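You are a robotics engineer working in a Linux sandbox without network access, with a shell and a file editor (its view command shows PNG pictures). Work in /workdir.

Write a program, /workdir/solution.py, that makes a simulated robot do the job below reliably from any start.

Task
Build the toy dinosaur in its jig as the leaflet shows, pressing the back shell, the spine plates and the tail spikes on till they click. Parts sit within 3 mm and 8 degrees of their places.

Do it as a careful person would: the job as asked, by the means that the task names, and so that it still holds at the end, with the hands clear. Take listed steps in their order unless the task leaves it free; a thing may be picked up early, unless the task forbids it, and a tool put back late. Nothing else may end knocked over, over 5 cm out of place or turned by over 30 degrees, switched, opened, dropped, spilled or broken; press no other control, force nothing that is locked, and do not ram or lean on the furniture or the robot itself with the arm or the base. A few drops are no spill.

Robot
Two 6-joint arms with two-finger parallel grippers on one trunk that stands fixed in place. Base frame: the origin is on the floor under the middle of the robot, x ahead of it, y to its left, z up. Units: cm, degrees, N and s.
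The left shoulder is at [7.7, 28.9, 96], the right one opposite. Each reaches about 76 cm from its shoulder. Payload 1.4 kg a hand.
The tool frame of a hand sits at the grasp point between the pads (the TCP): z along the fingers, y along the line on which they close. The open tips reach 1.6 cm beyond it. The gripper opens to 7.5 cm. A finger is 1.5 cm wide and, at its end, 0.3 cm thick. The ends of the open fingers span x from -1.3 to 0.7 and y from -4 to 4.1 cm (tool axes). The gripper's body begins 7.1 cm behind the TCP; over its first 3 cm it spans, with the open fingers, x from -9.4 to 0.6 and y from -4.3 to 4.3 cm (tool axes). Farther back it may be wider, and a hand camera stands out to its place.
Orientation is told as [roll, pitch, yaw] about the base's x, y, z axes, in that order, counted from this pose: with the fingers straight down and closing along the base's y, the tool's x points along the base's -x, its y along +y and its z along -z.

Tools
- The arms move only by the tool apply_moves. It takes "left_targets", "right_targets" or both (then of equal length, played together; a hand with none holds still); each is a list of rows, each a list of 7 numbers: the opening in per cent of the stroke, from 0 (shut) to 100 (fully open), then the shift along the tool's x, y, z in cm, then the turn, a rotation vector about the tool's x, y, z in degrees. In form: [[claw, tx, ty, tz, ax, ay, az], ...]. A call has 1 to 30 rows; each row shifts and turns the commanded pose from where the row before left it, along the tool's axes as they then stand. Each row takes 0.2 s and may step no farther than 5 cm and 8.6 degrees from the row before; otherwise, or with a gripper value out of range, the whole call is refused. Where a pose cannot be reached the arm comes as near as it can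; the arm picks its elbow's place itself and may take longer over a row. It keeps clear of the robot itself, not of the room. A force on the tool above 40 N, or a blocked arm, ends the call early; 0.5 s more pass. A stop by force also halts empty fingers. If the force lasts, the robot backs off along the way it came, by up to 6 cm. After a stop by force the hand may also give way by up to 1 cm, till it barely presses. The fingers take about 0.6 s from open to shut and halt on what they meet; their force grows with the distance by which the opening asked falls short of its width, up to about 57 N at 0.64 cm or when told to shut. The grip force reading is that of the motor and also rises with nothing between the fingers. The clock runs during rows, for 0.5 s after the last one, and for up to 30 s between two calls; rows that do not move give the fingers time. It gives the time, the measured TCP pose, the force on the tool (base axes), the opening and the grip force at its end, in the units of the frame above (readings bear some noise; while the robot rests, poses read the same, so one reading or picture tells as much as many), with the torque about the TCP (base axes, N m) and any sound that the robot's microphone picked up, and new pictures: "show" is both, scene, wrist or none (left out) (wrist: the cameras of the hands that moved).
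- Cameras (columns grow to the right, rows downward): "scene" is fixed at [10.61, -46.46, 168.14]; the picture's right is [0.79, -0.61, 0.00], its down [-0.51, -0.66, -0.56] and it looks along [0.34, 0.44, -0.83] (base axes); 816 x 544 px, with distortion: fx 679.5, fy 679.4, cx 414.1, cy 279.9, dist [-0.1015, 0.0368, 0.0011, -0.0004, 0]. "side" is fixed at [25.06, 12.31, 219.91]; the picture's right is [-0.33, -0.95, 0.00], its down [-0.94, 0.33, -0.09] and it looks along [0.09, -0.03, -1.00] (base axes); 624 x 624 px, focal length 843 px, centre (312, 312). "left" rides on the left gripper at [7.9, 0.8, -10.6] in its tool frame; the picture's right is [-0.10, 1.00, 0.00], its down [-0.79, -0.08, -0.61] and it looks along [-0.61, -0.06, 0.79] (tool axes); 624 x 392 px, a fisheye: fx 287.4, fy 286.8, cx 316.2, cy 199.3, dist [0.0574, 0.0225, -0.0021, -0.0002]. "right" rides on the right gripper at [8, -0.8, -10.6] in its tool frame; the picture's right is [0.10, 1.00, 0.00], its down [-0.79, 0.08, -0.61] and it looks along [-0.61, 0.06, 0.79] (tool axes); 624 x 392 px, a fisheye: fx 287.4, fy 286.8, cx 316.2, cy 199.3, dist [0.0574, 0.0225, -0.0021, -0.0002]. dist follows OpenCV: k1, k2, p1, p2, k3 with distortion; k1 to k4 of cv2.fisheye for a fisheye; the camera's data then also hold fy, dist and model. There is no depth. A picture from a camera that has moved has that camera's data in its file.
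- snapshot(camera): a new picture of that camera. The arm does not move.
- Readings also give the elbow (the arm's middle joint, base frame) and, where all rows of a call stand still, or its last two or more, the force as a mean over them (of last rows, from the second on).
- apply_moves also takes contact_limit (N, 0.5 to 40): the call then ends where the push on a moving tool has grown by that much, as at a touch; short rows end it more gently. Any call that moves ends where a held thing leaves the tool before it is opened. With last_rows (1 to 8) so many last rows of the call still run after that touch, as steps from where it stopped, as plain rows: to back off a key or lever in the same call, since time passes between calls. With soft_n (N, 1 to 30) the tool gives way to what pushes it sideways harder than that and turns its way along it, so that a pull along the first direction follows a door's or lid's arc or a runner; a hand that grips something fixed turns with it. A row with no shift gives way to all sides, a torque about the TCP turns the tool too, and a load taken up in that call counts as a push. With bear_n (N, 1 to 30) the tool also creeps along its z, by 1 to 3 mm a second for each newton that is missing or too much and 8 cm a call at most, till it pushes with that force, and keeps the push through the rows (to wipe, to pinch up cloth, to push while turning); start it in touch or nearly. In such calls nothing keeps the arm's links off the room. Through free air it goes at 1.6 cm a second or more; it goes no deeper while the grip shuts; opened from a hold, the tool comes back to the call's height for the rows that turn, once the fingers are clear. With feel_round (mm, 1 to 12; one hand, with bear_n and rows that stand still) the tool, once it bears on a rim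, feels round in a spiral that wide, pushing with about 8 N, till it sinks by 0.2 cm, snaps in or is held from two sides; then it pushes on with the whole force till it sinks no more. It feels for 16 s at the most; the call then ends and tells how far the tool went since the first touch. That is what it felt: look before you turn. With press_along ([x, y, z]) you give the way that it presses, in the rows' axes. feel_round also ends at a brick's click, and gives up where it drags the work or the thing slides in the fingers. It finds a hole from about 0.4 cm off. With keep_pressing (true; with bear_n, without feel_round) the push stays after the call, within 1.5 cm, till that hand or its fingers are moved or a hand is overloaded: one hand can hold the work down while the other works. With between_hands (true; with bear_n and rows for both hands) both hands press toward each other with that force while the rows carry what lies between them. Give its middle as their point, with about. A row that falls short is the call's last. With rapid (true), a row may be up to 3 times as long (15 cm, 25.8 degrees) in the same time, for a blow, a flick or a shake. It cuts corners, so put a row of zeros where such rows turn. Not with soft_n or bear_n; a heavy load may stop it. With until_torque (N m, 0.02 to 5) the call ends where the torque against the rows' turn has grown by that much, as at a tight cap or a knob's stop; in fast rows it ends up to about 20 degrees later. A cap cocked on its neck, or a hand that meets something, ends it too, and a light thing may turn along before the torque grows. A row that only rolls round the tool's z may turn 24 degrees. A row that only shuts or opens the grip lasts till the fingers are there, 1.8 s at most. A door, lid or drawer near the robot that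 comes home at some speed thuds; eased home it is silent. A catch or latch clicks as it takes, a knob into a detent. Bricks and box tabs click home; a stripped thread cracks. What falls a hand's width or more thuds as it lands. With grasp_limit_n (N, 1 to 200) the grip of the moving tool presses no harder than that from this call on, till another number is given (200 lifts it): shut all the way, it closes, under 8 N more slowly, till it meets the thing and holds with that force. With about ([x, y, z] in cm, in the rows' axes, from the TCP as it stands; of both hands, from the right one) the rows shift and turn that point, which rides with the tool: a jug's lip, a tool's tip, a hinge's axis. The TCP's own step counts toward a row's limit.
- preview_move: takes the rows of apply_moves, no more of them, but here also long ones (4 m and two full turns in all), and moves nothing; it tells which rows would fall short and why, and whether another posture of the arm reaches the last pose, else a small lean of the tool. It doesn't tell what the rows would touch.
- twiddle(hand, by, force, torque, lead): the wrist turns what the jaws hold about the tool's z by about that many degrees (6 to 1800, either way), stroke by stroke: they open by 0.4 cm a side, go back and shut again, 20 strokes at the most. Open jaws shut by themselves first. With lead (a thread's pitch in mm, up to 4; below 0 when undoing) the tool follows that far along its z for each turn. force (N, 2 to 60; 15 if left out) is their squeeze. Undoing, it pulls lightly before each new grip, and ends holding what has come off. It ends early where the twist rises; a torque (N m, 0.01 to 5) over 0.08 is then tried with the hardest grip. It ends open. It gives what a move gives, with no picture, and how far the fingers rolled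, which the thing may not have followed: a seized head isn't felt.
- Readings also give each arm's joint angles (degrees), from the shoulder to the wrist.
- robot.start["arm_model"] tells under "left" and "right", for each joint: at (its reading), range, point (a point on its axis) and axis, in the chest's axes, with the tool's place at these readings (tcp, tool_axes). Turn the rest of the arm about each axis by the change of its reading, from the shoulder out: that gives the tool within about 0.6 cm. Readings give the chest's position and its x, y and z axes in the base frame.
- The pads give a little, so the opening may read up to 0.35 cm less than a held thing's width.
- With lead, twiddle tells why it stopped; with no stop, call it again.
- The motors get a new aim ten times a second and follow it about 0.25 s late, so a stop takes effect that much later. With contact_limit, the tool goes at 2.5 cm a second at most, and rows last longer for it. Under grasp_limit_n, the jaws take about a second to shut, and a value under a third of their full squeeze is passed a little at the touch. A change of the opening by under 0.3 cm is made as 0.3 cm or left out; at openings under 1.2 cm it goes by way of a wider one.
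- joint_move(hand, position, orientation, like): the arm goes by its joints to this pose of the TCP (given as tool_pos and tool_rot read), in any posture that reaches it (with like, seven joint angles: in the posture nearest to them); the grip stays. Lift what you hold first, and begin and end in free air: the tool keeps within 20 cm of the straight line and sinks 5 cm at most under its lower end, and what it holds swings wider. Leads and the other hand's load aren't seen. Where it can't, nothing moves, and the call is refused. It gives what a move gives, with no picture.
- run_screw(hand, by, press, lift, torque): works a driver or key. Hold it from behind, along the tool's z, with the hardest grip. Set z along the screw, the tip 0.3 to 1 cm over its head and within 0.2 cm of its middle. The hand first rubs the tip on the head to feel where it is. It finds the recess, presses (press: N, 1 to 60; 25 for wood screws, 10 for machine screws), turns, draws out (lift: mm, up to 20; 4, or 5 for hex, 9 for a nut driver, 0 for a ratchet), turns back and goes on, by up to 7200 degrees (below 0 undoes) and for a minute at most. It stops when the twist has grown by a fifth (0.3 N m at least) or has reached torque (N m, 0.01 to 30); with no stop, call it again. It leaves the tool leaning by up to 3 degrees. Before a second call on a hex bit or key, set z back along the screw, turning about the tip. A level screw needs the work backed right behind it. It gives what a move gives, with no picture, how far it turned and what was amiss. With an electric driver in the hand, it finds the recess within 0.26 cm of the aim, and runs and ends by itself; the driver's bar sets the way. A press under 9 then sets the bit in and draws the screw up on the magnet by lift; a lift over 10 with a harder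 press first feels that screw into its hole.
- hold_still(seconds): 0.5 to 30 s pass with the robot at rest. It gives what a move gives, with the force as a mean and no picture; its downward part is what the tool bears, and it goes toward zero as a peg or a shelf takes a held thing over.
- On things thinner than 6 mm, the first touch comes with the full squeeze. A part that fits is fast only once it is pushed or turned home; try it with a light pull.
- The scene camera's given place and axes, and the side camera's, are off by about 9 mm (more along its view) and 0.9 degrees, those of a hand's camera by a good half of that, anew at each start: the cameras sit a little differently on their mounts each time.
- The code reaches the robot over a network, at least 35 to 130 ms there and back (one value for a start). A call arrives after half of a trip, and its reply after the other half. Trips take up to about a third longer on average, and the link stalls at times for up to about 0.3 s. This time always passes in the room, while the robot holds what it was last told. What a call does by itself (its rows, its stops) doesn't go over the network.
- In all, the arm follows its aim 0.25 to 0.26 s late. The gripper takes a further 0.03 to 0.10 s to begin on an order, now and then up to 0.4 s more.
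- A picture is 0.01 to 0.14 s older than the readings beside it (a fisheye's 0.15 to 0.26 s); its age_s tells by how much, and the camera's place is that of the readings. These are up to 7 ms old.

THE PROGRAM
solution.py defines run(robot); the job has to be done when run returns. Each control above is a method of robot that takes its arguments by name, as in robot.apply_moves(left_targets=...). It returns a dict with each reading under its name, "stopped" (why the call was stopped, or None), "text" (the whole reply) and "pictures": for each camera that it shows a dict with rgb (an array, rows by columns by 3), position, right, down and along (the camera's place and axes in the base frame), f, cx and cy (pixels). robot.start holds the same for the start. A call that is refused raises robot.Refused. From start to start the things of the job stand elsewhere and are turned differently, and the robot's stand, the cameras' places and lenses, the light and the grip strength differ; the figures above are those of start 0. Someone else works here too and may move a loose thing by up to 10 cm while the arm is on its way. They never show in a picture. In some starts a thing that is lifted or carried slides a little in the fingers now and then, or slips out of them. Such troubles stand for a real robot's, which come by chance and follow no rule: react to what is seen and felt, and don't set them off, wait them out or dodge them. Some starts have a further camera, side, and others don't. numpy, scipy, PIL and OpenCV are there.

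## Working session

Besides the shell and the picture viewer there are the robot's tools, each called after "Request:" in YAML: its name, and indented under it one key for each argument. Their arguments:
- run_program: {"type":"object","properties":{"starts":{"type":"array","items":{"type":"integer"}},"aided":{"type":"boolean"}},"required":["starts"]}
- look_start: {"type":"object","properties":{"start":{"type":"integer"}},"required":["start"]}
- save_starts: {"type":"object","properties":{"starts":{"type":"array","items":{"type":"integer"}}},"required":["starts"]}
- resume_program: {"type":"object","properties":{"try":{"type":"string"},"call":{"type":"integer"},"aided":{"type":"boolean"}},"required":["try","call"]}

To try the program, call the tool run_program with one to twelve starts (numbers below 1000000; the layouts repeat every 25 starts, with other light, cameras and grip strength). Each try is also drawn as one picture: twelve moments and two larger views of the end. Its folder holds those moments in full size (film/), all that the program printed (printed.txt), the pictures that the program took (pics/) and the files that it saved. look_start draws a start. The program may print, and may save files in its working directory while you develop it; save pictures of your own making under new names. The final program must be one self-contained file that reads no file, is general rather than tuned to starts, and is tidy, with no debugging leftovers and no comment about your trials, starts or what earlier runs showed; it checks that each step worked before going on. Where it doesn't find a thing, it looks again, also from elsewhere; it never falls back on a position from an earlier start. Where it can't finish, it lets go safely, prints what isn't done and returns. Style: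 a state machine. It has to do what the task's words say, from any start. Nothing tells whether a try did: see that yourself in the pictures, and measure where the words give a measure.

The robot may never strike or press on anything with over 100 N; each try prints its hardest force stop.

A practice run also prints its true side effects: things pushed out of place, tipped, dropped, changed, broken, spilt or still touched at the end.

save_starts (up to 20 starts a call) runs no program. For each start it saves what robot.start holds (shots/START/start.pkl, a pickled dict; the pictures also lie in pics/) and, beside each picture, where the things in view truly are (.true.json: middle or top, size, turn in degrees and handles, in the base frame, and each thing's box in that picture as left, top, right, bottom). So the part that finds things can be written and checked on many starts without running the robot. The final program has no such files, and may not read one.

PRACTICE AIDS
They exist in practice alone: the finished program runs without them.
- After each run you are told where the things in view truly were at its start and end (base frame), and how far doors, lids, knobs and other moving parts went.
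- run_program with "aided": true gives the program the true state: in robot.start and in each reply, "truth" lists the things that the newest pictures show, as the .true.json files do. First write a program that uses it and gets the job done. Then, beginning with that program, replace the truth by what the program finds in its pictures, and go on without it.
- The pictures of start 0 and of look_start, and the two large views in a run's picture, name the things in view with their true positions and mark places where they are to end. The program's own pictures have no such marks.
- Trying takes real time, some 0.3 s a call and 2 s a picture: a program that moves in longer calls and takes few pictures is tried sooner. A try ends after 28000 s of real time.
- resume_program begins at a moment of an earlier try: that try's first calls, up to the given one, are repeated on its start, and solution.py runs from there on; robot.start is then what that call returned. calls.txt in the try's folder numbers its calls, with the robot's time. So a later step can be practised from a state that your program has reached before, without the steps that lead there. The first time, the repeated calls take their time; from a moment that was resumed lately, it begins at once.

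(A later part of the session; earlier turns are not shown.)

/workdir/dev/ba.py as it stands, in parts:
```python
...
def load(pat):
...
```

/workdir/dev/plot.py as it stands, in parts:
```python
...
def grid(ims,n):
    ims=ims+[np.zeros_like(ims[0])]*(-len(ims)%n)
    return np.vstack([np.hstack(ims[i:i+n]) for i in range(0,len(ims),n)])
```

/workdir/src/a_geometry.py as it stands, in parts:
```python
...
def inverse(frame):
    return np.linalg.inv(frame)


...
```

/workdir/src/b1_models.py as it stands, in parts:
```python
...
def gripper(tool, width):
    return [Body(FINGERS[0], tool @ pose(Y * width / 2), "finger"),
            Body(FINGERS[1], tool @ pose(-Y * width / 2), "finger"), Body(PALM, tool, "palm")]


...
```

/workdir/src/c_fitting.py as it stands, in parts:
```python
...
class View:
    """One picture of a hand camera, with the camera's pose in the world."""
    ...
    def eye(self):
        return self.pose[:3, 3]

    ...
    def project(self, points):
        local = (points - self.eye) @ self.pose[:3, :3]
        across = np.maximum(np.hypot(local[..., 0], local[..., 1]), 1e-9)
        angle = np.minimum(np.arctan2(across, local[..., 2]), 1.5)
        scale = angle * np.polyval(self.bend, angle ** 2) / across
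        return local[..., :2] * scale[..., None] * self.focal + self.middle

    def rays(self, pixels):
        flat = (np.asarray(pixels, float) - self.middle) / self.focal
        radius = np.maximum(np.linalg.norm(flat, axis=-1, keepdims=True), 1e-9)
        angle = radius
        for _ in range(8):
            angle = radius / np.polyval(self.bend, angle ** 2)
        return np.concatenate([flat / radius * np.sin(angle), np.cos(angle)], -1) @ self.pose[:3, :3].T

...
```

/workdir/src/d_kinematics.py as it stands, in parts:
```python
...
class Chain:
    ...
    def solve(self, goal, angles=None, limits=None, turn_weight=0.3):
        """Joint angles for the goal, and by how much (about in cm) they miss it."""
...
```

```bash
cd /workdir && cat src/e_arm.py src/f_routes.py src/g_scene.py ex/e6.py
```

```text
# ---------------------------------------------------------------- arms

JOINT_STIFFNESS = np.radians([8000, 8000, 8000, 1000, 1000, 1000])  # N cm per degree
JOINT_FRICTION = np.array([0.18, 0.55, 0.35, 0.45, 0.2, 0.25])  # degrees by which a joint trails
GEAR_PLAY = 0.15
STROKE = 7.5
ROW_SHIFT, ROW_TURN = 3.5, 8.0


class Calibration:
    """Where the tool truly is at given joint readings: a Kalman filter on the arm's flaws.

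    Each joint has an offset, a passing drift, a flex under gravity and gear play.
    The arm's base and the tool each have a small twist besides.
    """

    DRIFT = np.array([0.1, 0.1, 0.12, 0.2, 0.15, 0.15])

    def __init__(self, chain, base):
        self.chain, self.base, self.tip = chain, base, np.eye(4)
        self.flaws = np.array([np.zeros(6), np.zeros(6), [0, 0.02, 0.015, 0.05, 0.05, 0],
                               [-GEAR_PLAY, 0, 0, 0, -0.07, -0.05]])
        self.covariance = np.diag(np.r_[0.8, 0.8, 0.8, 3, 3, 3, self.DRIFT, 0, 0.01, 0.01, 0.02, 0.02, 0,
                                        0.04, 0, 0, 0, 0.04, 0.04, 2.5, 2.5, 1.2, 0.4, 0.8, 1.5,
                                        0.15, 0.15, 0.15, 0.4, 0.4, 0.4] ** 2)
        self.angles, self.play = chain.home, np.zeros(6)

    def _terms(self, angles):
        tool, points, axes = self.chain.joints(angles)
        masses = np.repeat((tool[..., :3, 3] - 9 * tool[..., :3, 2])[..., None, :], 6, -2)
        masses[..., 1, :] = (masses[..., 1, :] + points[..., 2, :]) / 2
        load = (axes * np.cross(masses - points, -Z)).sum(-1)
        return np.stack(np.broadcast_arrays(1.0, 1.0, load, self.play), -2)

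    def _bend(self, angles):
        return (self.flaws * self._terms(angles)).sum(-2)

    def tool(self, angles):
        return self.base @ self.chain.forward(angles + self._bend(angles)) @ self.tip

    def solve(self, goal, near=None):
        """Joint readings that put the tool at a pose in the world, and by how much they miss it."""
        bent, miss = self.chain.solve(inverse(self.base) @ goal @ inverse(self.tip), near)
        return bent - self._bend(bent - self._bend(bent)), miss

    def advance(self, angles):
        """Takes in a new reading."""
        moved, self.angles = angles - self.angles, angles
        self.play = np.clip(self.play + moved / GEAR_PLAY, -1, 1)
        keep = np.ones(len(self.covariance))
        keep[6:12] = np.exp(-np.abs(moved) / 10 - 0.02)
        self.flaws[1] *= keep[6:12]
        self.covariance *= np.outer(keep, keep)
        self.covariance[6:12, 6:12] += np.diag(self.DRIFT ** 2 * (1 - keep[6:12] ** 2))

    def _sensitivity(self):
        tool, shoulder = self.tool(self.angles), carry(self.base, self.chain.points[0])
        jacobian = np.kron(np.eye(2), self.base[:3, :3]) @ self.chain.jacobian(self.angles + self._bend(self.angles))[1]
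        base = np.eye(6)
        base[:3, 3:] = np.radians(np.cross(np.eye(3), tool[:3, 3] - shoulder)).T
        return np.hstack([*(jacobian * term for term in self._terms(self.angles)), base,
                          np.kron(np.eye(2), tool[:3, :3])])

    def doubt(self):
        """The covariance of the tool's pose."""
        sensitivity = self._sensitivity()
        return sensitivity @ self.covariance @ sensitivity.T

    def learn(self, tool, covariance):
        """Takes in the tool's pose as fitted to a picture, with doubt() as its prior."""
        doubt = self.doubt()
        gain = self.covariance @ self._sensitivity().T @ np.linalg.inv(doubt)
        self.covariance -= gain @ (doubt - covariance) @ gain.T
        for _ in range(3):
            step = gain @ twist_between(self.tool(self.angles), tool)
            self.flaws += step[:24].reshape(4, 6)
            self.base = twisted(self.base, step[24:30], carry(self.base, self.chain.points[0]))
            self.tip = self.tip @ pose(step[30:33], rotation(step[33:]))


def camera_pose(picture):
    left, _, right = np.linalg.svd(np.array([picture["right"], picture["down"], picture["along"]]).T)
    return pose(picture["position"], left @ right)


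class Arm:
    """Moves one hand by its joints and keeps track of where it is and what it holds."""

    def __init__(self, robot, side, base):
        self.robot, self.side = robot, side
        self.chain = Chain(robot.start, side)
        self.calibration = Calibration(self.chain, base)
        self.mount = inverse(read_pose(robot.start, side)) @ camera_pose(robot.start["pictures"][side])
        self.balance = np.zeros(2)
        self.opening = STROKE
        self.held = self.grasp = None
        self.sag, self.drag = np.zeros(6), np.zeros(6)
        self.read(robot.start)
        self.command = self.angles

    @property
    def angles(self):
        return self.calibration.angles

    @property
    def pose(self):
        """The tool's pose in the world, as last seen and carried on by the readings."""
        return self.calibration.tool(self.angles)

    def read(self, reply):
        self.reply, self.width = reply, reply[self.side + "_width"]
        rough = np.array(reply[self.side + "_joint angles"])[MOTORS]
        self.calibration.advance(self.chain.solve(read_pose(reply, self.side), rough)[0])

    def solve(self, goal):
        return self.calibration.solve(goal, self.angles)[0]

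    def follow(self, postures, pace=1.0, **options):
        """Commands the joints through these postures. Returns whether they got to the last."""
        rows, reached = [], []
        for posture in postures:
            start = reached[-1] if reached else self.command
            count = 1
            while True:
                between = np.linspace(start, posture, count + 1)
                frames = self.chain.forward(between)
                steps = [inverse(a) @ b for a, b in zip(frames, frames[1:])]
                steps = np.array([np.r_[step[:3, 3], rotation_vector(step[:3, :3])] for step in steps])
                excess = (np.linalg.norm(steps.reshape(-1, 2, 3), axis=2) / [ROW_SHIFT, ROW_TURN]).max() / pace
                if excess <= 1:
                    break
                count = int(count * excess) + 1
            rows += [[100 * self.opening / STROKE, *step] for step in steps.round(5).tolist()]
            reached += list(between[1:])
        for first in range(0, len(rows), 30):
            self.read(self.robot.apply_moves(**{self.side + "_targets": rows[first:first + 30]},
                                             **{"show": "none", **options}))
            self.command = reached[min(first + 30, len(rows)) - 1]
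            if self.reply["stopped"] or "out of reach" in self.reply["text"]:
                self.command = self.angles + self.sag
                return False
        return True

    def resync(self):
        """In free air, makes the robot's commanded pose the one that is reckoned with here."""
        frame = self.chain.forward(self.command)
        rot = frame @ DOWN
        turns = np.degrees([np.arctan2(rot[2, 1], rot[2, 2]), -np.arcsin(rot[2, 0]), np.arctan2(rot[1, 0], rot[0, 0])])
        self.read(self.robot.joint_move(hand=self.side, position=frame[:3, 3].tolist(), orientation=turns.tolist(),
                                        like=np.insert(self.command, 2, 0).tolist()))

    def line(self, goal):
        """Postures along the straight line from the tool's pose to the goal."""
        twist = twist_between(self.pose, goal)
        count = int(max(length(twist[:3]) / 1.5, length(twist[3:]) / 6)) + 1
        return self.solve(np.array([blend(self.pose, goal, (k + 1) / count) for k in range(count)]))

    def go(self, postures, gain=0.5, **options):
        """Goes through the postures, commanding ahead by what the joints lose to friction and sag."""
        commands, last = [], self.angles
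        for posture in postures:
            self.drag = np.clip(self.drag + (posture - last) / 0.3, -1, 1)
            commands.append(posture + self.sag + self.drag * JOINT_FRICTION)
            last = posture
        arrived = self.follow(commands, **options)
        if arrived:
            self.sag += gain * (last - self.angles)
        return arrived

    def step(self, goal, **options):
        """Goes straight to a pose in the world."""
        return self.go(self.line(goal), **options)

    def settle(self, goal, across, upward=0.15, point=(0, 0, 0), tries=6):
        """Steps to the goal till a point of the tool lies this near to where it should."""
        for _ in range(tries):
            miss = twist_between(self.pose, goal, point)
            if length(miss[:2]) < across and abs(miss[2]) < upward and length(miss[3:]) < 1:
                return True
            self.step(goal)
        return False

    def pushing(self, force, point):
        """By how much the command must lead the joints to press with a force at a point of the tool."""
        tool, jacobian = self.chain.jacobian(self.angles)
        force = self.calibration.base[:3, :3].T @ force
        torque = np.cross(tool[:3, :3] @ point, force)
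        return (np.degrees(force @ jacobian[:3]) + torque @ jacobian[3:]) / JOINT_STIFFNESS

    def grip(self, opening, **options):
        self.opening = float(np.clip(opening, 0, STROKE))
        return self.follow([self.command] * 2, **options)

    def view(self):
        """A new picture, from where the camera is believed to be."""
        self.follow([self.command], show="wrist")
        view = View(self.reply["pictures"][self.side], self.pose @ self.mount, self.balance)
        view.pivot = inverse(self.mount)[:3, 3]
        view.riders = gripper(inverse(self.mount), self.width)
        view.prior = (view.pose, np.linalg.inv(self.calibration.doubt()))
        return view

    def calibrate_mount(self):
        """Finds where the camera sits on the hand, from the fingers at several openings."""
        weights = stiffness(0.5, 0.4)
        for opening in (STROKE, 5.0, 3.0, 1.5):
            self.grip(opening)
            view = self.view()
            view.pose, view.riders = self.mount, []
            view.prior = (self.mount, weights)
            fingers = gripper(np.eye(4), self.width)
            fit([(view, finger) for finger in fingers[:2]], [view], fingers, (20, 10, 4, 3))
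            self.mount, weights = view.pose, np.linalg.inv(view.covariance)


# ---------------------------------------------------------------- room and routes

def make_finger_points():
    """Points on the finger at +y, close together near its tip."""
    levels, points, z = np.array(FINGER_LEVELS)[::-1].T, [], FINGER_LEVELS[0][0]
    while z > levels[0, 0]:
        spacing = 0.3 + 0.13 * (FINGER_LEVELS[0][0] - z)
        back, inner, outer = (np.interp(z, levels[0], column) for column in levels[1:])
        points += [(x, y, z) for x in np.linspace(back, 0.45, int((0.45 - back) / spacing) + 2) for y in (inner, outer)]
        z -= spacing
    return np.array(points)


FINGER_POINTS = make_finger_points()
PALM_POINTS = np.array([(x, y, z) for x in np.linspace(-9.4, 0.7, 7) for y in np.linspace(-4.4, 4.4, 6)
                        for z in (-6.9, -11) if z > -7 or abs(y) > 4 or x < -9])
WRIST_POINTS = np.vstack([level(z, 3.2, 3.2, 2, 8, -4.4) for z in (-13, -16, -20)])


def hand_points(arm, opening, load=None):
    """Points on the hand, its camera and its load (tool frame), and the room that each needs."""
    finger = FINGER_POINTS + Y * opening / 2
    points = np.vstack([finger, finger * [1, -1, 1], PALM_POINTS, WRIST_POINTS])
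    needs = 0.07 * np.maximum(-points[:, 2], 0)
    rod = np.linspace(carry(arm.mount, -Z), (0, 0, -14), 5)
    carried = np.zeros((0, 3)) if load is None else load
    return np.vstack([points, rod, carried]), np.r_[needs, 2.0, np.full(4, 1.4), np.zeros(len(carried))]


def room(frames, points, needs, bodies, limit=1.0):
    """For each frame, the least gap between the points that it carries and the table or the bodies."""
    world, reach = carry(frames, points), limit + needs.max()
    gaps = world[..., 2] - TABLE_Z
    corners = box(*np.c_[world.min((0, 1)), world.max((0, 1))].ravel())
    for body in bodies:
        to_body, (low, high) = inverse(body.pose), body.shape.bounds + [[-reach], [reach]]
        span = carry(to_body, corners)
        if (span.max(0) > low).all() and (span.min(0) < high).all():
            local = carry(to_body, world)
            near = ((local > low) & (local < high)).all(-1)
            gaps[near] = np.minimum(gaps[near], body.shape.clearance(local[near], reach))
    return np.minimum((gaps - needs).min(1), limit)


def room_from_robot(arm, angles):
    """For each posture, the gap between the hand and the robot's beam, shoulder and upper arm."""
    tools, joints, _ = arm.chain.joints(angles)
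    hull = np.vstack([box(-0.4, 0.4, -4.1, 4.1, 1.6, 1.6)[::2], PALM.corners, WRIST_POINTS, arm.mount[:3, 3]])
    points = carry(tools, hull)
    beyond = np.abs(points - [0, 0, 81.2]) - [16.3, 44, 4.4]
    gaps = np.linalg.norm(np.maximum(beyond, 0), axis=-1) + np.minimum(beyond.max(-1), 0)
    for start, end, radius in ((joints[:, 0] - 4 * Z, joints[:, 0] + 4 * Z, 7.3), (joints[:, 1], joints[:, 2], 4.4)):
        offset, along = points - start[:, None], (end - start)[:, None]
        share = np.clip((offset * along).sum(-1) / (along * along).sum(-1), 0, 1)
        gaps = np.minimum(gaps, np.linalg.norm(offset - share[..., None] * along, axis=-1) - radius)
    gaps[:, -1] -= 1.2
    return gaps.min(1)


def reach(arm, frames):
    """Postures for poses in the world, and how awkward each is (inf where it is out of reach)."""
    angles, miss = arm.calibration.solve(frames)
    low, high = arm.chain.safe
    spare, gap = np.minimum(angles - low, high - angles), room_from_robot(arm, angles)
    cost = (np.maximum(1 - spare / [10, 10, 25, 10, 20, 8], 0) ** 2).sum(1) + np.maximum(1 - gap / 3, 0) ** 2
    return angles, np.where((miss < 0.02) & (spare.min(1) > 0) & (gap > 0.6), cost, np.inf)


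def find_route(arm, goal, bodies):
    """Postures that lead to the goal through free air, as low as is safe; or None."""
    load = None if arm.held is None else carry(arm.grasp, arm.held.shape.skin)
    points, needs = hand_points(arm, max(arm.opening, arm.width), load)
    ends = np.array([arm.angles, goal])

    def gaps(postures):
        return np.minimum(room(arm.calibration.tool(postures), points, needs, bodies, 2.0),
                          room_from_robot(arm, postures) + 1.0)

    def clear(route):
        marks = carry(arm.chain.forward(route), [(0, 0, 0), (9, 0, -10), (-9, 0, -10)])
        counts = np.linalg.norm(np.diff(marks, axis=0), axis=2).max(1) / 1.2 + 2
        path = np.vstack([np.linspace(a, b, int(n)) for a, b, n in zip(route, route[1:], counts)])
        away = np.linalg.norm(arm.chain.forward(path)[:, None, :3, 3] - marks[[0, -1], 0], axis=2)
        wanted = np.minimum((end_gaps + 0.25 * away).min(1), 1.8)
        return all((gaps(path[k::3]) >= wanted[k::3]).all() for k in range(min(3, len(path))))

    end_gaps = np.minimum(gaps(ends), 1.4) - 0.3
    chance = np.random.default_rng(0)
    for attempt in range(60):
        lift = min(2.5 * attempt, 12.5) + chance.uniform(-10, 8) * (attempt > 5)
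        shifts = Z * lift + chance.normal(0, 0.2 * attempt, (2, 3)) * [1, 1, 0.2] * (attempt > 5)
        frames = np.array([shifted(f, s) for f, s in zip(arm.chain.forward(ends), shifts)])
        route = np.vstack([ends[:1], arm.chain.solve(frames, ends, arm.chain.safe, 0.05)[0], ends[1:]])
        if clear(route):
            return route[1:]
    return None


def travel(arm, goal, bodies):
    """Takes the arm to a posture by a free route. Returns whether it got there."""
    route = find_route(arm, goal, bodies)
    return route is not None and arm.go(np.repeat(route, [2, 2, 1], axis=0))


def viewpoints(arm, target, distance, bodies):
    """Free postures from which the camera sees a point, the steep and easy ones first."""
    outward = heading(target - carry(arm.calibration.base, arm.chain.points[0]))
    sight = carry(arm.mount, distance * unit([0, -0.15, 1]))
    yaws, pitches = np.array(list(itertools.product(range(-90, 91, 30), range(30, -31, -10)))).T
    frames = np.array([pose(target) @ turned(Z * (outward + yaw)) @ turned(Y * pitch) @ DOWN @ pose(-sight)
                       for yaw, pitch in zip(yaws, pitches)])
    angles, cost = reach(arm, frames)
    cost += ((pitches - 30) / 25) ** 2 + (yaws / 70) ** 2
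    cost[room(frames, *hand_points(arm, STROKE), bodies, 2.5) < 2.5] = np.inf
    return [angles[k] for k in np.argsort(cost) if np.isfinite(cost[k])]


# ---------------------------------------------------------------- the scene

def neutral_balance(rgb):
    """The colour cast of a picture, judged by its nearly grey parts."""
    rgb = rgb[::3, ::3].reshape(-1, 3).astype(float)
    colours, cast = chroma(rgb[(rgb.mean(1) > 90) & (rgb.mean(1) < 235)]), np.zeros(2)
    for radius in (0.2, 0.12, 0.07, 0.05):
        near = np.linalg.norm(colours - cast, axis=1) < radius
        if near.sum() > 50:
            cast = np.median(colours[near], 0)
    return cast


def mat_level(pictures, bench):
    """Where the jig's origin lies in the base frame, roughly, by the colours of mat and jig."""
    cell, height = 0.5, 72.8
    ground = flat(np.mgrid[0:90:cell, -95:95:cell].reshape(2, -1).T, height)
    patch = flat(np.mgrid[-22:22:cell, -54:46:cell].reshape(2, -1).T, 0)
    painted = first_hit(bench, 500 * Z, unit(patch - 500 * Z))[1].reshape(88, 200)
    score = 0
    for picture in pictures:
        view = View(picture, camera_pose(picture), neutral_balance(picture["rgb"]))
        pixels = view.project(ground).reshape(180, 380, 2)
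        colours = view.sample(pixels)
        seen = view.contains(pixels) & (colours.mean(2) > 70)
        for paint, weight in ((MAT, 1), (BLUE, 3)):
            match = ((paint_match(colours, paint) - 0.3) * seen).astype(np.float32)
            score += weight * cv2.matchTemplate(match, (painted == paint) - np.float32(0.3), cv2.TM_CCORR)
    x, y = np.unravel_index(np.argmax(score), score.shape)
    return np.array([x * cell + 22, y * cell - 95 + 54, height])


class Scene:
    """What is known of the table and the things on it."""

    def __init__(self):
        self.bench = make_bench()
        self.leaflet = Body(Shape([(np.vstack([box(18, 45, -28, 28, -0.8, -0.8), box(30, 36, -28, 28, 28, 28)]), WHITE)]), np.eye(4))
        self.parts = []

    def bodies(self, *without):
        return [*self.bench, self.leaflet, *(part for part in self.parts if part not in without)]

    def locate(self, view, bodies):
        """Fits the view to the bench. Returns how well the picture bears that out."""
        pairs, start = [(view, body) for body in self.bench], view.pose
        spread = np.sqrt(np.diag(np.linalg.inv(view.prior[1])))
        if spread.max() < 0.5:
            quality = support(fit(pairs, [view], bodies, (8, 4)))
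            if quality > 0.45:
                return quality
        view.pose = start
        pan_onto(view, self.bench, bodies, 50)
        return support(fit(pairs, [view], bodies, (20, 10, 5, 4)))

    def look(self, arm):
        view, bodies = arm.view(), self.bodies(arm.held)
        if arm.held is not None:
            view.riders.append(Body(arm.held.shape, inverse(arm.mount) @ arm.grasp))
        view.quality = self.locate(view, bodies)
        if view.quality > 0.45:
            arm.calibration.learn(view.pose @ inverse(arm.mount), view.covariance)
        return view

import pickle,time
np.set_printoptions(precision=2,suppress=True,linewidth=170)
def run(robot):
    scene=Scene(); sides=('left','right'); t0=time.process_time()
    jig=mat_level([robot.start['pictures'][s] for s in sides],scene.bench); out=[]; msg='jig %s'%jig
    arms=[Arm(robot,s,pose(-jig)) for s in sides]
    for arm in arms:
        arm.balance=neutral_balance(robot.start['pictures'][arm.side]['rgb']); arm.resync(); arm.calibrate_mount(); arm.grip(STROKE)
        v=scene.look(arm); msg+=' | %.2f'%v.quality; out.append((arm.side,arm.reply,v.pose,v.riders,v.covariance,v.quality))
    PARK=np.array([-30,5,100,70,90,0.])
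    msg+=' park %s'%travel(arms[1],PARK,scene.bodies())
    for arm,ys in zip(arms,((12,36),(-12,-36))):
        for x,y in ((-8,ys[0]),(14,ys[0]),(14,ys[1]),(-8,ys[1])):
            P=viewpoints(arm,np.array([x,y,0.]),29,scene.bodies())
            if not P: msg+=' none'; continue
            ok=travel(arm,P[0],scene.bodies()); b=arm.pose; v=scene.look(arm); out.append((arm.side,arm.reply,v.pose,v.riders,v.covariance,v.quality))
            msg+=' %s%.2f/%.1f'%('' if ok else 'X',v.quality,length(twist_between(b,arm.pose)[:3]))
        msg+=' park %s'%travel(arm,PARK,scene.bodies())
    print(msg,'cpu %.0f'%(time.process_time()-t0))
    pickle.dump((out,[dict(mount=a.mount,balance=a.balance,cal=vars(a.calibration)|{'chain':None}) for a in arms]),open('survey.pkl','wb'),) if 0 else None
    pickle.dump(([(s,r,p,c,q) for s,r,p,_,c,q in out],[dict(mount=a.mount,balance=a.balance,cal=vars(a.calibration)|{'chain':None}) for a in arms],{k:v for k,v in robot.start.items() if k!='pictures'}),open('survey.pkl','wb'))
```

```bash
cd /workdir && cat dev/lib.py dev/truth.py dev/plot.py build.sh; ls runs; cat ex/e4.py ex/t0.py
```

```text
import sys,glob,pickle,os,json,time
sys.path.insert(0,'/workdir')
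os.environ.setdefault('OMP_NUM_THREADS','1'); os.environ.setdefault('OPENBLAS_NUM_THREADS','1')
for _f in sorted(glob.glob('/workdir/src/*.py')): exec(compile(open(_f).read(),_f,'exec'))
from mont import mont
np.set_printoptions(precision=3,suppress=True,linewidth=170)
def campose(p):
    u,_,v=np.linalg.svd(np.array([p['right'],p['down'],p['along']]).T); return pose(p['position'],u@v)
def greyworld(rgb):
    c=chroma(rgb[::3,::3].astype(float)).reshape(-1,2); b=rgb[::3,::3].mean(2).ravel()
    c=c[(b>90)&(b<235)]; m=np.zeros(2)
    for r in (.2,.12,.07,.05):
        k=np.linalg.norm(c-m,axis=1)<r
        if k.sum()>50: m=np.median(c[k],0)
    return m
def draw(view,outlines,scale=3,box=None,found=False,gamma=.8):
    if box is None:
        P=np.vstack([view.project(carry(o.body.pose,o.points)) for o in outlines]); box=np.r_[P.min(0)-8,P.max(0)+8]
    x0,y0,x1,y1=np.clip(box,0,[624,392,624,392]).astype(int)
    im=(255*(view.image[y0:y1,x0:x1,::-1]/255)**gamma).astype(np.uint8)
    if scale>20: scale=scale/max(im.shape[:2])
    im=cv2.resize(im,None,fx=scale,fy=scale,interpolation=cv2.INTER_CUBIC)
    for o in outlines:
        for p,s in zip(view.project(carry(o.body.pose,o.points)),o.support):
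            q=((p-[x0,y0]+.5)*scale-.5)*16
            cv2.circle(im,(int(q[0]),int(q[1])),14,(255,255,0) if s>.3 else (0,0,255),-1,cv2.LINE_AA,4)
    return im
from ba import *
def things(start):
    seen={}
    for f in glob.glob(f'/workdir/shots/{start}/pics/*.true.json'):
        d=json.load(open(f))
        for t in (d if isinstance(d,list) else d.get('things',d)): seen[(t['name'],tuple(t['centre']))]=t
    return list(seen.values())
KIND={'back shell':'back','belly shell':'belly','dinosaur leg':'leg','dinosaur head':'head','dinosaur tail':'tail','small spine plate':'small plate','medium spine plate':'medium plate','large spine plate':'large plate'}
def jig_of(start):
    T=things(start); P=np.array([t['centre'] for t in T if 'plate' in t['name']])
    L=[t for t in T if t['name']=='large spine plate']
    if L: return np.array([L[0]['centre'][0]-10.5,L[0]['centre'][1]+30.75,72.8])
    return np.array([P[:,0].max()-10.5,P[:,1].max()-5+30.75,72.8])
if __name__=='__main__':
    for s in range(25):
        T=things(s); j=jig_of(s)
        print(s,j[:2],len(T),' '.join('%s(%.0f,%.0f%s)'%(KIND[t['name']][:2],t['centre'][0]-j[0],t['centre'][1]-j[1],' t%d'%t['tilt'] if t['tilt'] else '') for t in sorted(T,key=lambda t:t['name']) if 'plate' not in t['name']))
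PL=[('small plate',0,5),('large plate',0,0),('medium plate',0,-5),('small plate',0,-10),('medium plate',-5.5,5),('small plate',-5.5,0),('small plate',-5.5,-5),('medium plate',-5.5,-10)]
def true_bodies(start,tilted=False):
    j=jig_of(start); out=[]
    for t in things(start):
        k=KIND[t['name']]
        if t['tilt'] and not tilted: continue
        yaw=t['yaw']+dict(leg=90,head=180).get(k,0); S=SHAPES[k]
        b=Body(S,pose(np.array(t['centre'])-j,rotation(Z*yaw))@pose(-S.centre),k); b.tilt=t['tilt']; out.append(b)
    return out
def start_views(start):
    d=pickle.load(open(f'/workdir/shots/{start}/start.pkl','rb')); V=[]
    for side in ('left','right'):
        p=d['pictures'][side]; v=View(p,pose(-jig_of(start))@campose(p),greyworld(p['rgb'])); v.r=d; v.side=side; v.read=campose(p); v.prior=(v.pose.copy(),stiffness(1.5,4)); v.name=f'{start}{side[0]}'; V.append(v)
    mounts(V); return V
def render(v,bodies,stride=2):
    g=np.stack(np.meshgrid(np.arange(0,624,stride),np.arange(0,392,stride)),-1).astype(float)
    d,p,w=first_hit(bodies+v.blockers,v.eye,v.rays(g.reshape(-1,2)))
    p=p.reshape(g.shape[:2]); p[~v.contains(g)]=-2
    return d.reshape(g.shape[:2]),p,w.reshape(g.shape[:2])
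import numpy as np,cv2
def plot(series,w=520,h=200,title='',x=None,lim=None):
    im=np.full((h,w,3),255,np.uint8); S=[np.asarray(s,float) for s in series]
    lo,hi=lim or (min(np.nanmin(s) for s in S),max(np.nanmax(s) for s in S)); hi+=1e-9
    C=[(255,0,0),(0,0,255),(0,150,0),(0,140,255),(200,0,200),(0,0,0),(150,150,0)]
    f=lambda v:h-8-(v-lo)/(hi-lo)*(h-24)
    if lo<0<hi: cv2.line(im,(0,int(f(0))),(w,int(f(0))),(200,200,200))
    for s,c in zip(S,C):
        xs=np.arange(len(s)) if x is None else np.asarray(x,float); xs=6+(xs-xs.min())/(np.ptp(xs)+1e-9)*(w-12)
        cv2.polylines(im,[(np.c_[xs,f(s)]*16).astype(np.int32)],False,c,1,cv2.LINE_AA,4)
    cv2.putText(im,'%s [%.2f %.2f]'%(title,lo,hi),(4,12),0,.42,(0,0,0),1,cv2.LINE_AA); cv2.rectangle(im,(0,0),(w-1,h-1),(128,128,128)); return im
def grid(ims,n):
    ims=ims+[np.zeros_like(ims[0])]*(-len(ims)%n)
    return np.vstack([np.hstack(ims[i:i+n]) for i in range(0,len(ims),n)])
cd /workdir; cat src/*.py > solution.py; [ -n "$1" ] && cat "$@" >> solution.py; python3 -c "import ast;ast.parse(open('/workdir/solution.py').read())"; wc -l solution.py
003_start0
004_start20
005_start20
006_start11
006_start7
007_start11
008_start11
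009_start11
010_start11
010_start7
011_start11
012_start11
013_start25
013_start33
013_start37
013_start38
013_start45
013_start46
013_start47
def run(robot):
    jig=np.array([36,9.75,72.8])
    arm=Arm(robot,'right',pose(-jig)); arm.balance=grey_balance(robot.start['pictures']['right']['rgb'])
    left=Arm(robot,'left',pose(-jig)); left.follow([np.array([-30,5,100,70,90,0.])])
    arm.resync(); m0=arm.mount; arm.calibrate_mount(); print('mount',twist_between(m0,arm.mount))
    S=SHAPES['tail']; tail=part('tail',pose(np.array([25.2,-1.1,74.1])-jig,rotation(Z*-111))@pose(-S.centre),stiffness([.3,.3,.03],[.7,.7,3]))
    PL=[('small plate',0,5),('large plate',0,0),('medium plate',0,-5),('small plate',0,-10),('medium plate',-5.5,5),('small plate',-5.5,0),('small plate',-5.5,-5),('medium plate',-5.5,-10)]
    P=[part(k,pose((10.5+dx,-30.76+dy,1.2),rotation(Z*90)),stiffness(.03,1)) for k,dx,dy in PL]
    look(arm); p=P[4]
    G=p.pose@pose(Z*2.1)@DOWN; arm.opening=2.5
    goto(arm,shifted(G,Z*10)); look(arm,name='high'); goto(arm,shifted(G,Z*3.5)); look(arm,[p],'hover')
    G=p.pose@pose(Z*2.1)@DOWN
    for h in (1.5,.6): arm.step(shifted(G,Z*h))
    print(arm.settle(G,.07)); look(arm,[p],'at')
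    arm.grip(0); print('width',arm.width,arm.reply['right_grasp_force']); look(arm,[p],'shut')
    arm.held=p; arm.grasp=inverse(arm.pose)@p.pose; print('grasp',twist_between(inverse(pose(Z*2.1)@DOWN),arm.grasp))
    for h in (.4,.8,1.5,4): arm.step(shifted(G,Z*h)); print(twist_between(shifted(G,Z*h),arm.pose),arm.reply['right_wrist_force'])
    look(arm,name='lifted')
    seat=lambda:tail.pose@pose((TAIL_SLOTS[0][0],0,TAIL_SLOTS[0][1]))@turned(Z*180)
    goal=lambda h:shifted(seat(),Z*h)@inverse(arm.grasp)
    goto(arm,shifted(G,Z*9)); goto(arm,goal(7)); look(arm,[tail],'over'); arm.step(goal(2.5)); look(arm,[tail],'near')
    tip=carry(arm.grasp,(0,0,-.7))
    rel=lambda:twist_between(np.eye(4),inverse(seat())@arm.pose@arm.grasp,(0,0,-.7))+[0,0,-.7,0,0,0]
    for h in (1.6,1.2): arm.step(goal(h))
    print(arm.settle(goal(1.0),.05,.1,tip)); look(arm,[tail],'hover'); print(rel())
    for h in (1.0,.85,.7,.55,.4,.25,.1): arm.step(goal(h)); print(h,rel(),arm.reply['right_wrist_force'])
    look(arm,[tail],'touch'); print(rel())
    base=arm.command
    for f in (2,4,6,9,12,16,20):
        arm.follow([base+arm.pushing(-Z*f,tip)]*2); print(f,rel(),arm.reply['right_wrist_force'],[k for k in arm.reply if 'sound' in k or 'heard' in k],arm.reply['stopped'])
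        if 'click' in arm.reply['text']: print(arm.reply['text'][-300:]); break
    look(arm,[tail],'pressed'); print(rel())
    arm.follow([base]); look(arm,[tail],'eased'); print(rel())
    arm.grip(2); arm.held=None; p.pose=seat(); p.hold=stiffness(.2,3); look(arm,[tail,p],'open'); arm.step(shifted(arm.pose,Z*3)); look(arm,[tail,p],'up'); print(twist_between(np.eye(4),inverse(seat())@p.pose))

import pickle
np.set_printoptions(precision=2,suppress=True,linewidth=170)
def grey_balance(rgb):
    c=chroma(rgb[::3,::3].astype(float)).reshape(-1,2); b=rgb[::3,::3].mean(2).ravel()
    c=c[(b>90)&(b<235)]; m=np.zeros(2)
    for r in (.2,.12,.07,.05):
        k=np.linalg.norm(c-m,axis=1)<r
        if k.sum()>50: m=np.median(c[k],0)
    return m
def draw(view,outlines,scale=3,box=None,gamma=.8):
    if box is None:
        P=np.vstack([view.project(carry(o.body.pose,o.points)) for o in outlines]); box=np.r_[P.min(0)-8,P.max(0)+8]
    x0,y0,x1,y1=np.clip(box,0,[624,392,624,392]).astype(int)
    im=(255*(view.image[y0:y1,x0:x1,::-1].clip(0,255)/255)**gamma).astype(np.uint8)
    if scale>20: scale=scale/max(im.shape[:2])
    im=cv2.resize(im,None,fx=scale,fy=scale,interpolation=cv2.INTER_CUBIC)
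    for o in outlines:
        for p,s in zip(view.project(carry(o.body.pose,o.points)),o.support):
            q=((p-[x0,y0]+.5)*scale-.5)*16
            cv2.circle(im,(int(q[0]),int(q[1])),14,(255,255,0) if s>.3 else (0,0,255),-1,cv2.LINE_AA,4)
    return im
BENCH=make_bench(); PARTS=[]; COUNT=[0]
def look(arm,subjects=(),name=''):
    view=arm.view(); doubt=arm.calibration.doubt(); view.prior=(view.pose,np.linalg.inv(doubt))
    scene=BENCH+[p for p in PARTS if p is not arm.held]; before=view.pose
    if arm.held: view.riders.append(Body(arm.held.shape,inverse(arm.mount)@arm.grasp))
    rough=np.sqrt(np.diag(doubt)).max()>.5
    if rough: pan_onto(view,BENCH,scene,50)
    for s in subjects: s.prior=(s.pose,s.hold)
    O=fit([(view,b) for b in BENCH],[view],scene,(20,10,5) if rough else (6,))
    if subjects: O=fit([(view,b) for b in BENCH+list(subjects)],[view,*subjects],scene,(10,4,3))
    tool=view.pose@inverse(arm.mount); arm.calibration.learn(tool,view.covariance)
    arm.correction=inverse(arm.calibration.tool(arm.angles))@tool
    msg='look %d %s sup %.2f d %s'%(COUNT[0],name,support(O),twist_between(before,view.pose,view.pivot))
    for s in subjects: msg+=' | %s %.2f %s'%(s.name,support(O,s),twist_between(s.prior[0],s.pose))
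    if arm.held:
        h=arm.held; view.riders.pop(); h.pose=tool@arm.grasp; h.prior=(h.pose,stiffness([.1,.03,.1],[.5,3,.5],tool[:3,:3]))
        H=fit([(view,h)],[h],scene,(6,3,3)); O+=H; g=inverse(tool)@h.pose; msg+=' | held %.2f %s'%(support(H),twist_between(arm.grasp,g)); arm.seen_grasp=g
    print(msg); cv2.imwrite('d%03d_%s.png'%(COUNT[0],name),draw(view,O,5,(236,140,396,280))); COUNT[0]+=1
    return view
def part(kind,frame,hold):
    b=Body(SHAPES[kind],frame,kind); b.hold=hold; PARTS.append(b); return b
def goto(arm,goal):
    arm.follow([arm.solve(goal)+arm.lag]); arm.step(goal)
DOWN=np.diag([-1.,1,-1,1])
```

View /workdir/start0/pics/000_scene.png

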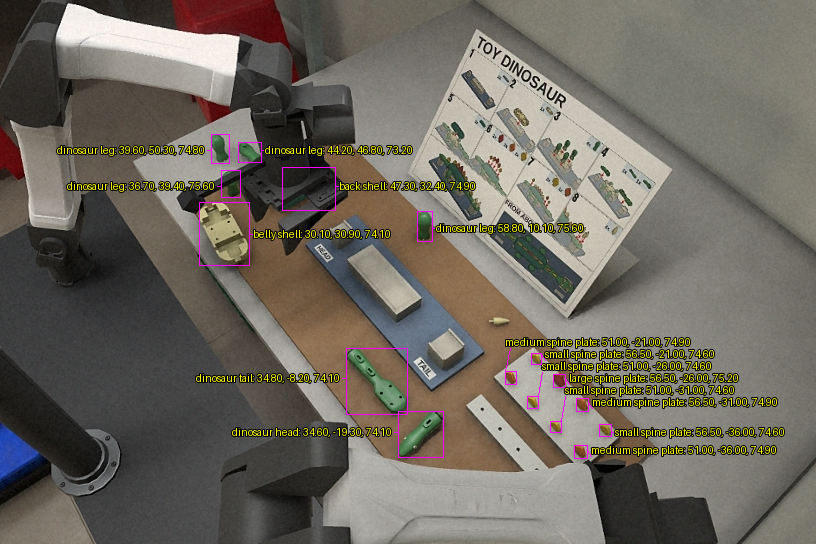

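```bash
cd /workdir/dev && cat > surv.py <<'E'
from truth import *
def survey(start):
    f=sorted(glob.glob(f'/workdir/runs/*_start{start}/survey.pkl'))[-1]
    shots,arms,st=pickle.load(open(f,'rb')); V=[]
    for side,r,p,c,q in shots:
        a=arms[side=='right']; v=View(r['pictures'][side],p,a['balance']); v.riders=gripper(inverse(a['mount']),r[side+'_width']); v.side=side; v.quality=q; v.covariance=c
        v.pivot=inverse(a['mount'])[:3,3]; v.prior=(p,np.linalg.inv(c)); V.append(v)
    return V,arms,st
STARTS=[25,33,37,38,45,46,47]
if __name__=='__main__':
    from plot import grid
    V,_,_=survey(int(sys.argv[1]))
    cv2.imwrite('/workdir/v/a.png',grid([v.image[:,:,::-1].clip(0,255).astype(np.uint8) for v in V[:9]],3))
E
python3 surv.py 47
```

```text
(no output)
```

View /workdir/v/a.png

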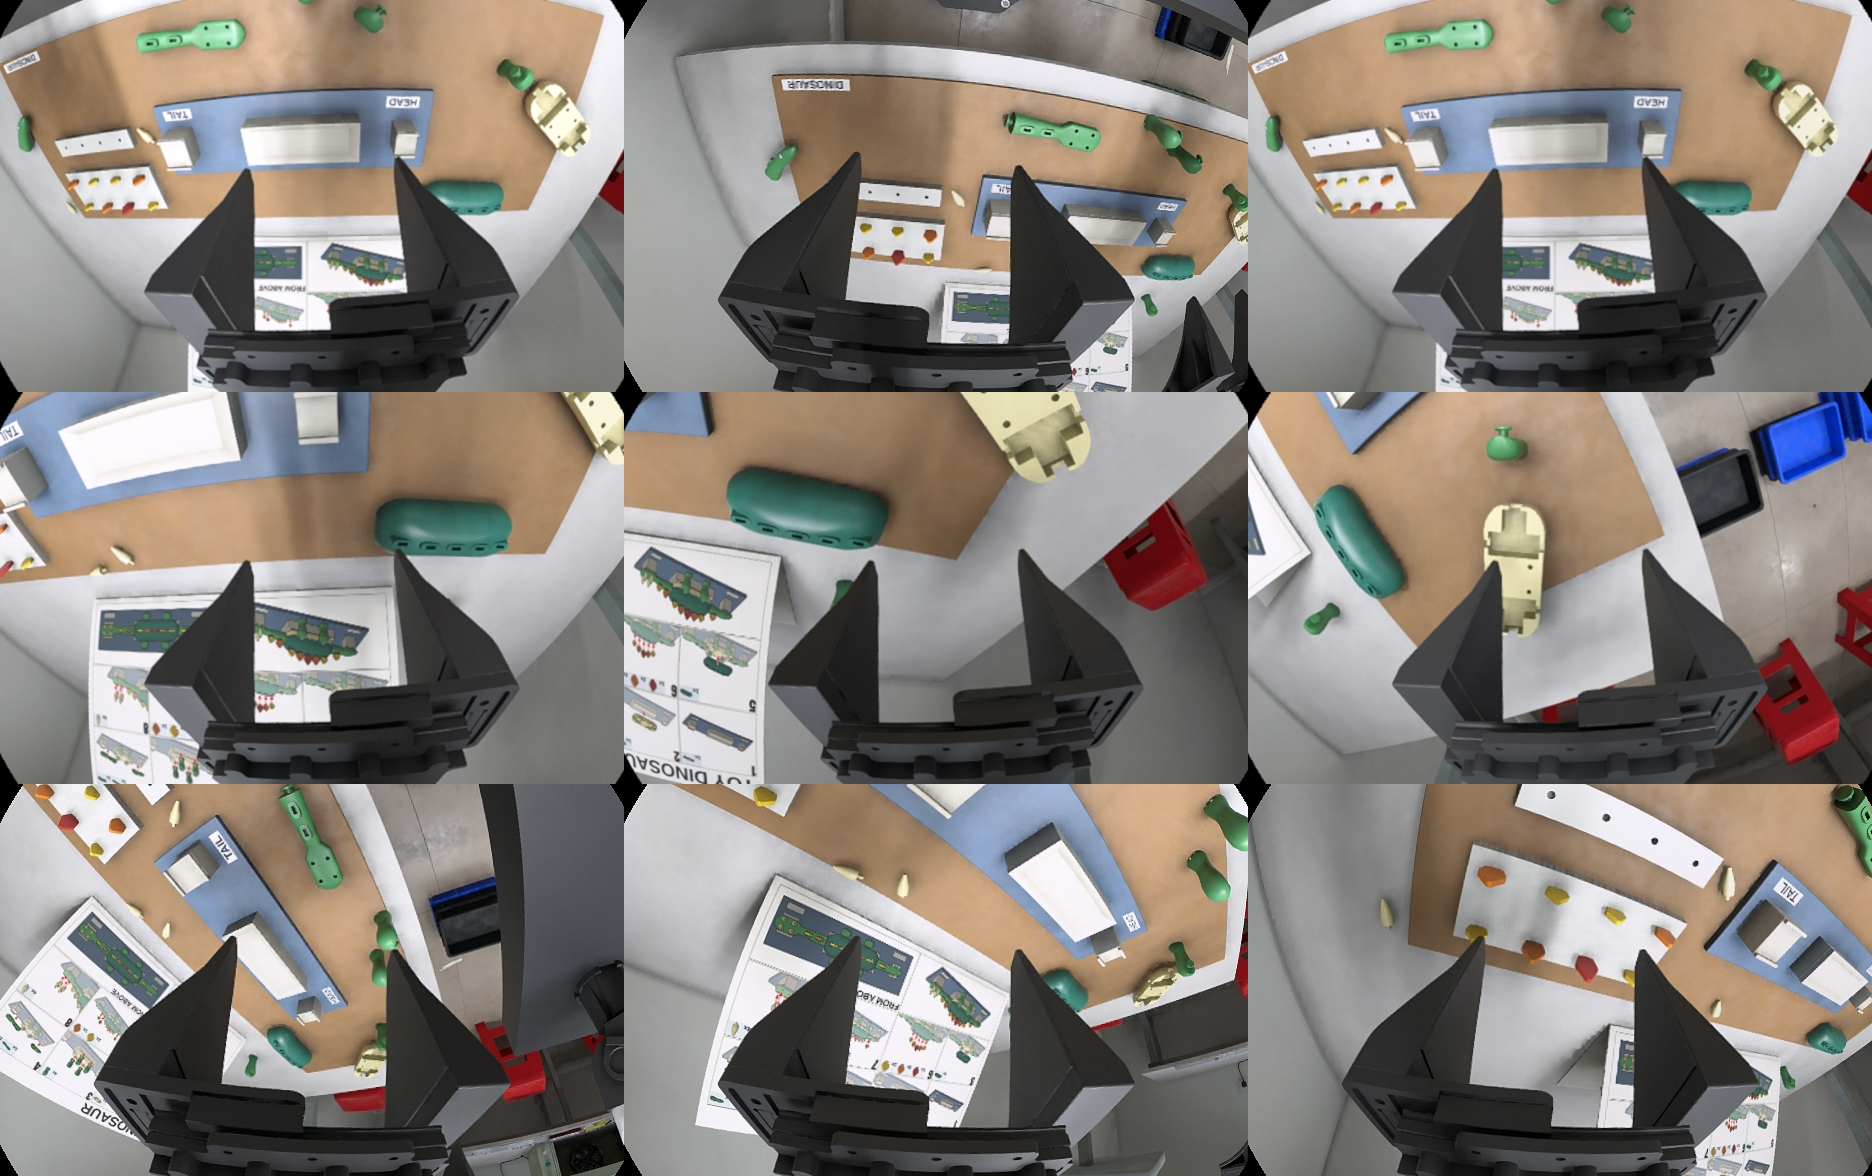

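```bash
cd /workdir/dev && cat > leaf4.py <<'E'
from surv import *
V,_,_=survey(47)
def tri(obs):
    A=0;b=0
    for k,p in obs:
        r=V[k].rays(np.array(p,float)); M=np.eye(3)-np.outer(r,r); A=A+M; b=b+M@V[k].eye
    x=np.linalg.solve(A,b); return x,[np.round(V[k].project(x)-p,1) for k,p in obs]
print('bottom -y',tri([(3,(94,207)),(7,(153,90)),(6,(92,112)),(1,(945-624,283))]))
print('bottom +y',tri([(3,(391,194)),(7,(384,208)),(4,(780-624,556-392))]))
print('panel low -y',tri([(3,(103,224)),(7,(163,111)),(6,(91,918-784))]))
print('panel up -y',tri([(3,(101,260)),(7,(139,155)),(6,(69,948-784))]))
print('panel low +y',tri([(7,(289,178)),(6,(167,973-784)),(0,(303,246))]))
print('panel up +y',tri([(7,(273,224)),(6,(143,1007-784)),(0,(301,277))]))
E
python3 leaf4.py; cat ba.py | head -80
```

```text
bottom -y (array([ 20.532, -22.004,  -0.216]), [array([-0.1,  0.1]), array([-0.9,  0.8]), array([-0.5, -0.2]), array([ 0.7, -0.8])])
bottom +y (array([20.689, 19.815, -0.487]), [array([-0.2,  0.1]), array([-0. ,  0.2]), array([ 0.1, -0.5])])
panel low -y (array([ 21.559, -19.775,   1.724]), [array([-0.2, -2.4]), array([-0.9,  6.4]), array([ 0.6, -2.3])])
panel up -y (array([ 24.337, -19.695,   6.375]), [array([-0. , -0.4]), array([4.2, 8.7]), array([-0.9, -6.5])])
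panel low +y (array([21.721, -2.232,  0.704]), [array([-2.7, -8.3]), array([1.1, 8.6]), array([-2.5, -0.9])])
panel up +y (array([23.865, -2.424,  7.021]), [array([-0.5, -8.3]), array([3.5, 3.7]), array([-2.9,  5.2])])
from lib import *
def bundle(groups,P,build,keys,rounds,prior=None,verbose=True,most=500):
    """groups: list of dict(views, bodies{name:Body}, free(list of bodies)); build(P)->{name:Shape}"""
    P0=dict(P) if prior is None else prior
    for reach,spread in rounds:
        S=build(P); dV={}
        for k in keys:
            Q=dict(P);Q[k]+=1e-3; S2=build(Q,True)
            dV[k]={n:(S2[n]-S[n].vertices)*1e3 for n in S2 if np.abs(S2[n]-S[n].vertices).max()>0}
        free=[];outl=[]
        for g in groups:
            for b in g['bodies']:
                if b.name in S: b.shape=S[b.name]
            free+=[v for v in g['views'] if not hasattr(v,'rig') and not hasattr(v,'fixed')]+g['free']
            for v in g['views']:
                attach(v)
                for b in g['bodies']:
                    if getattr(b,'hide',0): continue
                    o=Outline(v,b,g['bodies'],most)
                    if len(o): o.search(reach); outl.append(o)
        nk=len(keys); slots={id(f):nk+6*i for i,f in enumerate(free)}; n=nk+6*len(free)
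        for o in outl:
            e=o.body.shape.edges[o.edge]; o.dk=[i for i,k in enumerate(keys) if o.body.name in dV[k]]
            o.dP=np.array([dV[keys[i]][o.body.name][e[:,0]]*(1-o.share[:,None])+dV[keys[i]][o.body.name][e[:,1]]*o.share[:,None] for i in o.dk]).reshape(-1,len(o),3)
        for sp in np.geomspace(max(spread,reach*.5),spread,4):
            H=np.eye(n)*1e-6;r=np.zeros(n);rs=[]
            for o in outl:
                w,g,m,wt=o.equations(sp); cols=list(o.dk); bl=[np.einsum('knj,nj->nk',o.dP,g@o.body.pose[:3,:3])]
                for it,sg in ((o.body,1),(getattr(o.view,'rig',o.view),-1)):
                    if id(it) in slots:
                        cols+=range(slots[id(it)],slots[id(it)]+6); bl+=[sg*g,sg*np.radians(np.cross(w-carry(it.pose,it.pivot),g))]
                J=np.hstack(bl); H[np.ix_(cols,cols)]+=J.T@(J*wt[:,None]); r[cols]+=J.T@(m*wt); rs.append(m[o.support>.2])
            for i,k in enumerate(keys): H[i,i]+=1/.25**2; r[i]+=(P0[k]-P[k])/.25**2
            for f in free:
                s=slots[id(f)]; H[s:s+6,s:s+6]+=f.prior[1]; r[s:s+6]+=f.prior[1]@twist_between(f.pose,f.prior[0],f.pivot)
            d=np.linalg.solve(H,r)
            for i,k in enumerate(keys): P[k]+=d[i]
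            for o in outl: o.points=o.points+np.einsum('k,knj->nj',d[o.dk],o.dP)
            for f in free: s=slots[id(f)]; f.pose=twisted(f.pose,d[s:s+6],carry(f.pose,f.pivot))
            for o in outl:
                if hasattr(o.view,'rig'): o.view.pose=o.view.rig.pose
        if verbose: print('reach',reach,'rms %.3f'%np.sqrt(np.mean(np.concatenate(rs)**2)),'support %.3f'%support(outl),flush=True)
    sd=np.sqrt(np.diag(np.linalg.inv(H)))[:nk]
    if verbose: print(', '.join('%s %.3f%s'%(k,P[k],'' if s<.02 else '(%.2f)'%s) for k,s in zip(keys,sd)))
    return outl
def mk(d,vonly):
    if vonly: return {n:np.vstack([np.asarray(p,float) for p,_ in a[0]]+[np.asarray(l,float) for l,_ in (a[1] if len(a)>1 else [])]) for n,a in d.items()}
    return {n:Shape(*a) for n,a in d.items()}
def coarse(view,bodies,scene,R=40):
    O=[o for o in (Outline(view,b,scene,150) for b in bodies) if len(o)]
    for o in O: o.search(R)
    N=np.vstack([o.normals for o in O]);F=np.vstack([o.found for o in O]);S=np.vstack([o.scores*o.spacing for o in O])
    g=np.array(list(itertools.product(np.arange(-R,R+1,2.),repeat=2)))
    sc=(S*np.exp(-.5*((F-(g@N.T)[...,None])/4)**2)).max(2).sum(1); du=g[sc.argmax()]
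    c=np.vstack([o.pixels for o in O]).mean(0); a,b=view.rays(c+du),view.rays(c)
    view.pose=twisted(view.pose,np.r_[0,0,0,np.degrees(np.cross(a,b))],view.eye)
def load(pat):
    out=[]
    for f in sorted(glob.glob('/workdir/runs/'+pat)):
        p,r=pickle.load(open(f,'rb')); v=View(p,campose(p)); v.balance=greyworld(p['rgb']); v.p=p; v.name=f.split('/')[-1][:-4]; v.r=r; v.read=v.pose.copy()
        v.side=min(('left','right'),key=lambda s:abs(length(v.eye-r[s+'_tool_pos'])-13.3))
        v.prior=(v.pose.copy(),stiffness(1.5,4)); out.append(v)
    for s in ('left','right'):
        b=[v.balance for v in out if v.side==s]
        for v in out:
            if v.side==s: v.image=View(v.p,v.pose,np.median(b,0)).image
    return out

def toolpose(r,side):
    a=r[side+'_tool_rot']; return pose(r[side+'_tool_pos'],rotation(Z*a[2])@rotation(Y*a[1])@rotation(X*a[0])@np.diag([-1.,1,-1]))

def mounts(V):
    for side in ('left','right'):
        W=[v for v in V if v.side==side]
        if not W: continue
        M=[]
        for v in W[::max(1,len(W)//5)]:
            keep=v.pose,v.prior; v.pose=inverse(toolpose(v.r,side))@v.read; v.prior=(v.pose.copy(),stiffness(.4,.4)); v.riders=[]
            G=gripper(np.eye(4),v.r[side+'_width']); fit([(v,b) for b in G[:2]],[v],G,(20,10,4)); M.append(v.pose); v.pose,v.prior=keep
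        m=twisted(M[0],np.median([twist_between(M[0],k) for k in M],0),M[0][:3,3])
```

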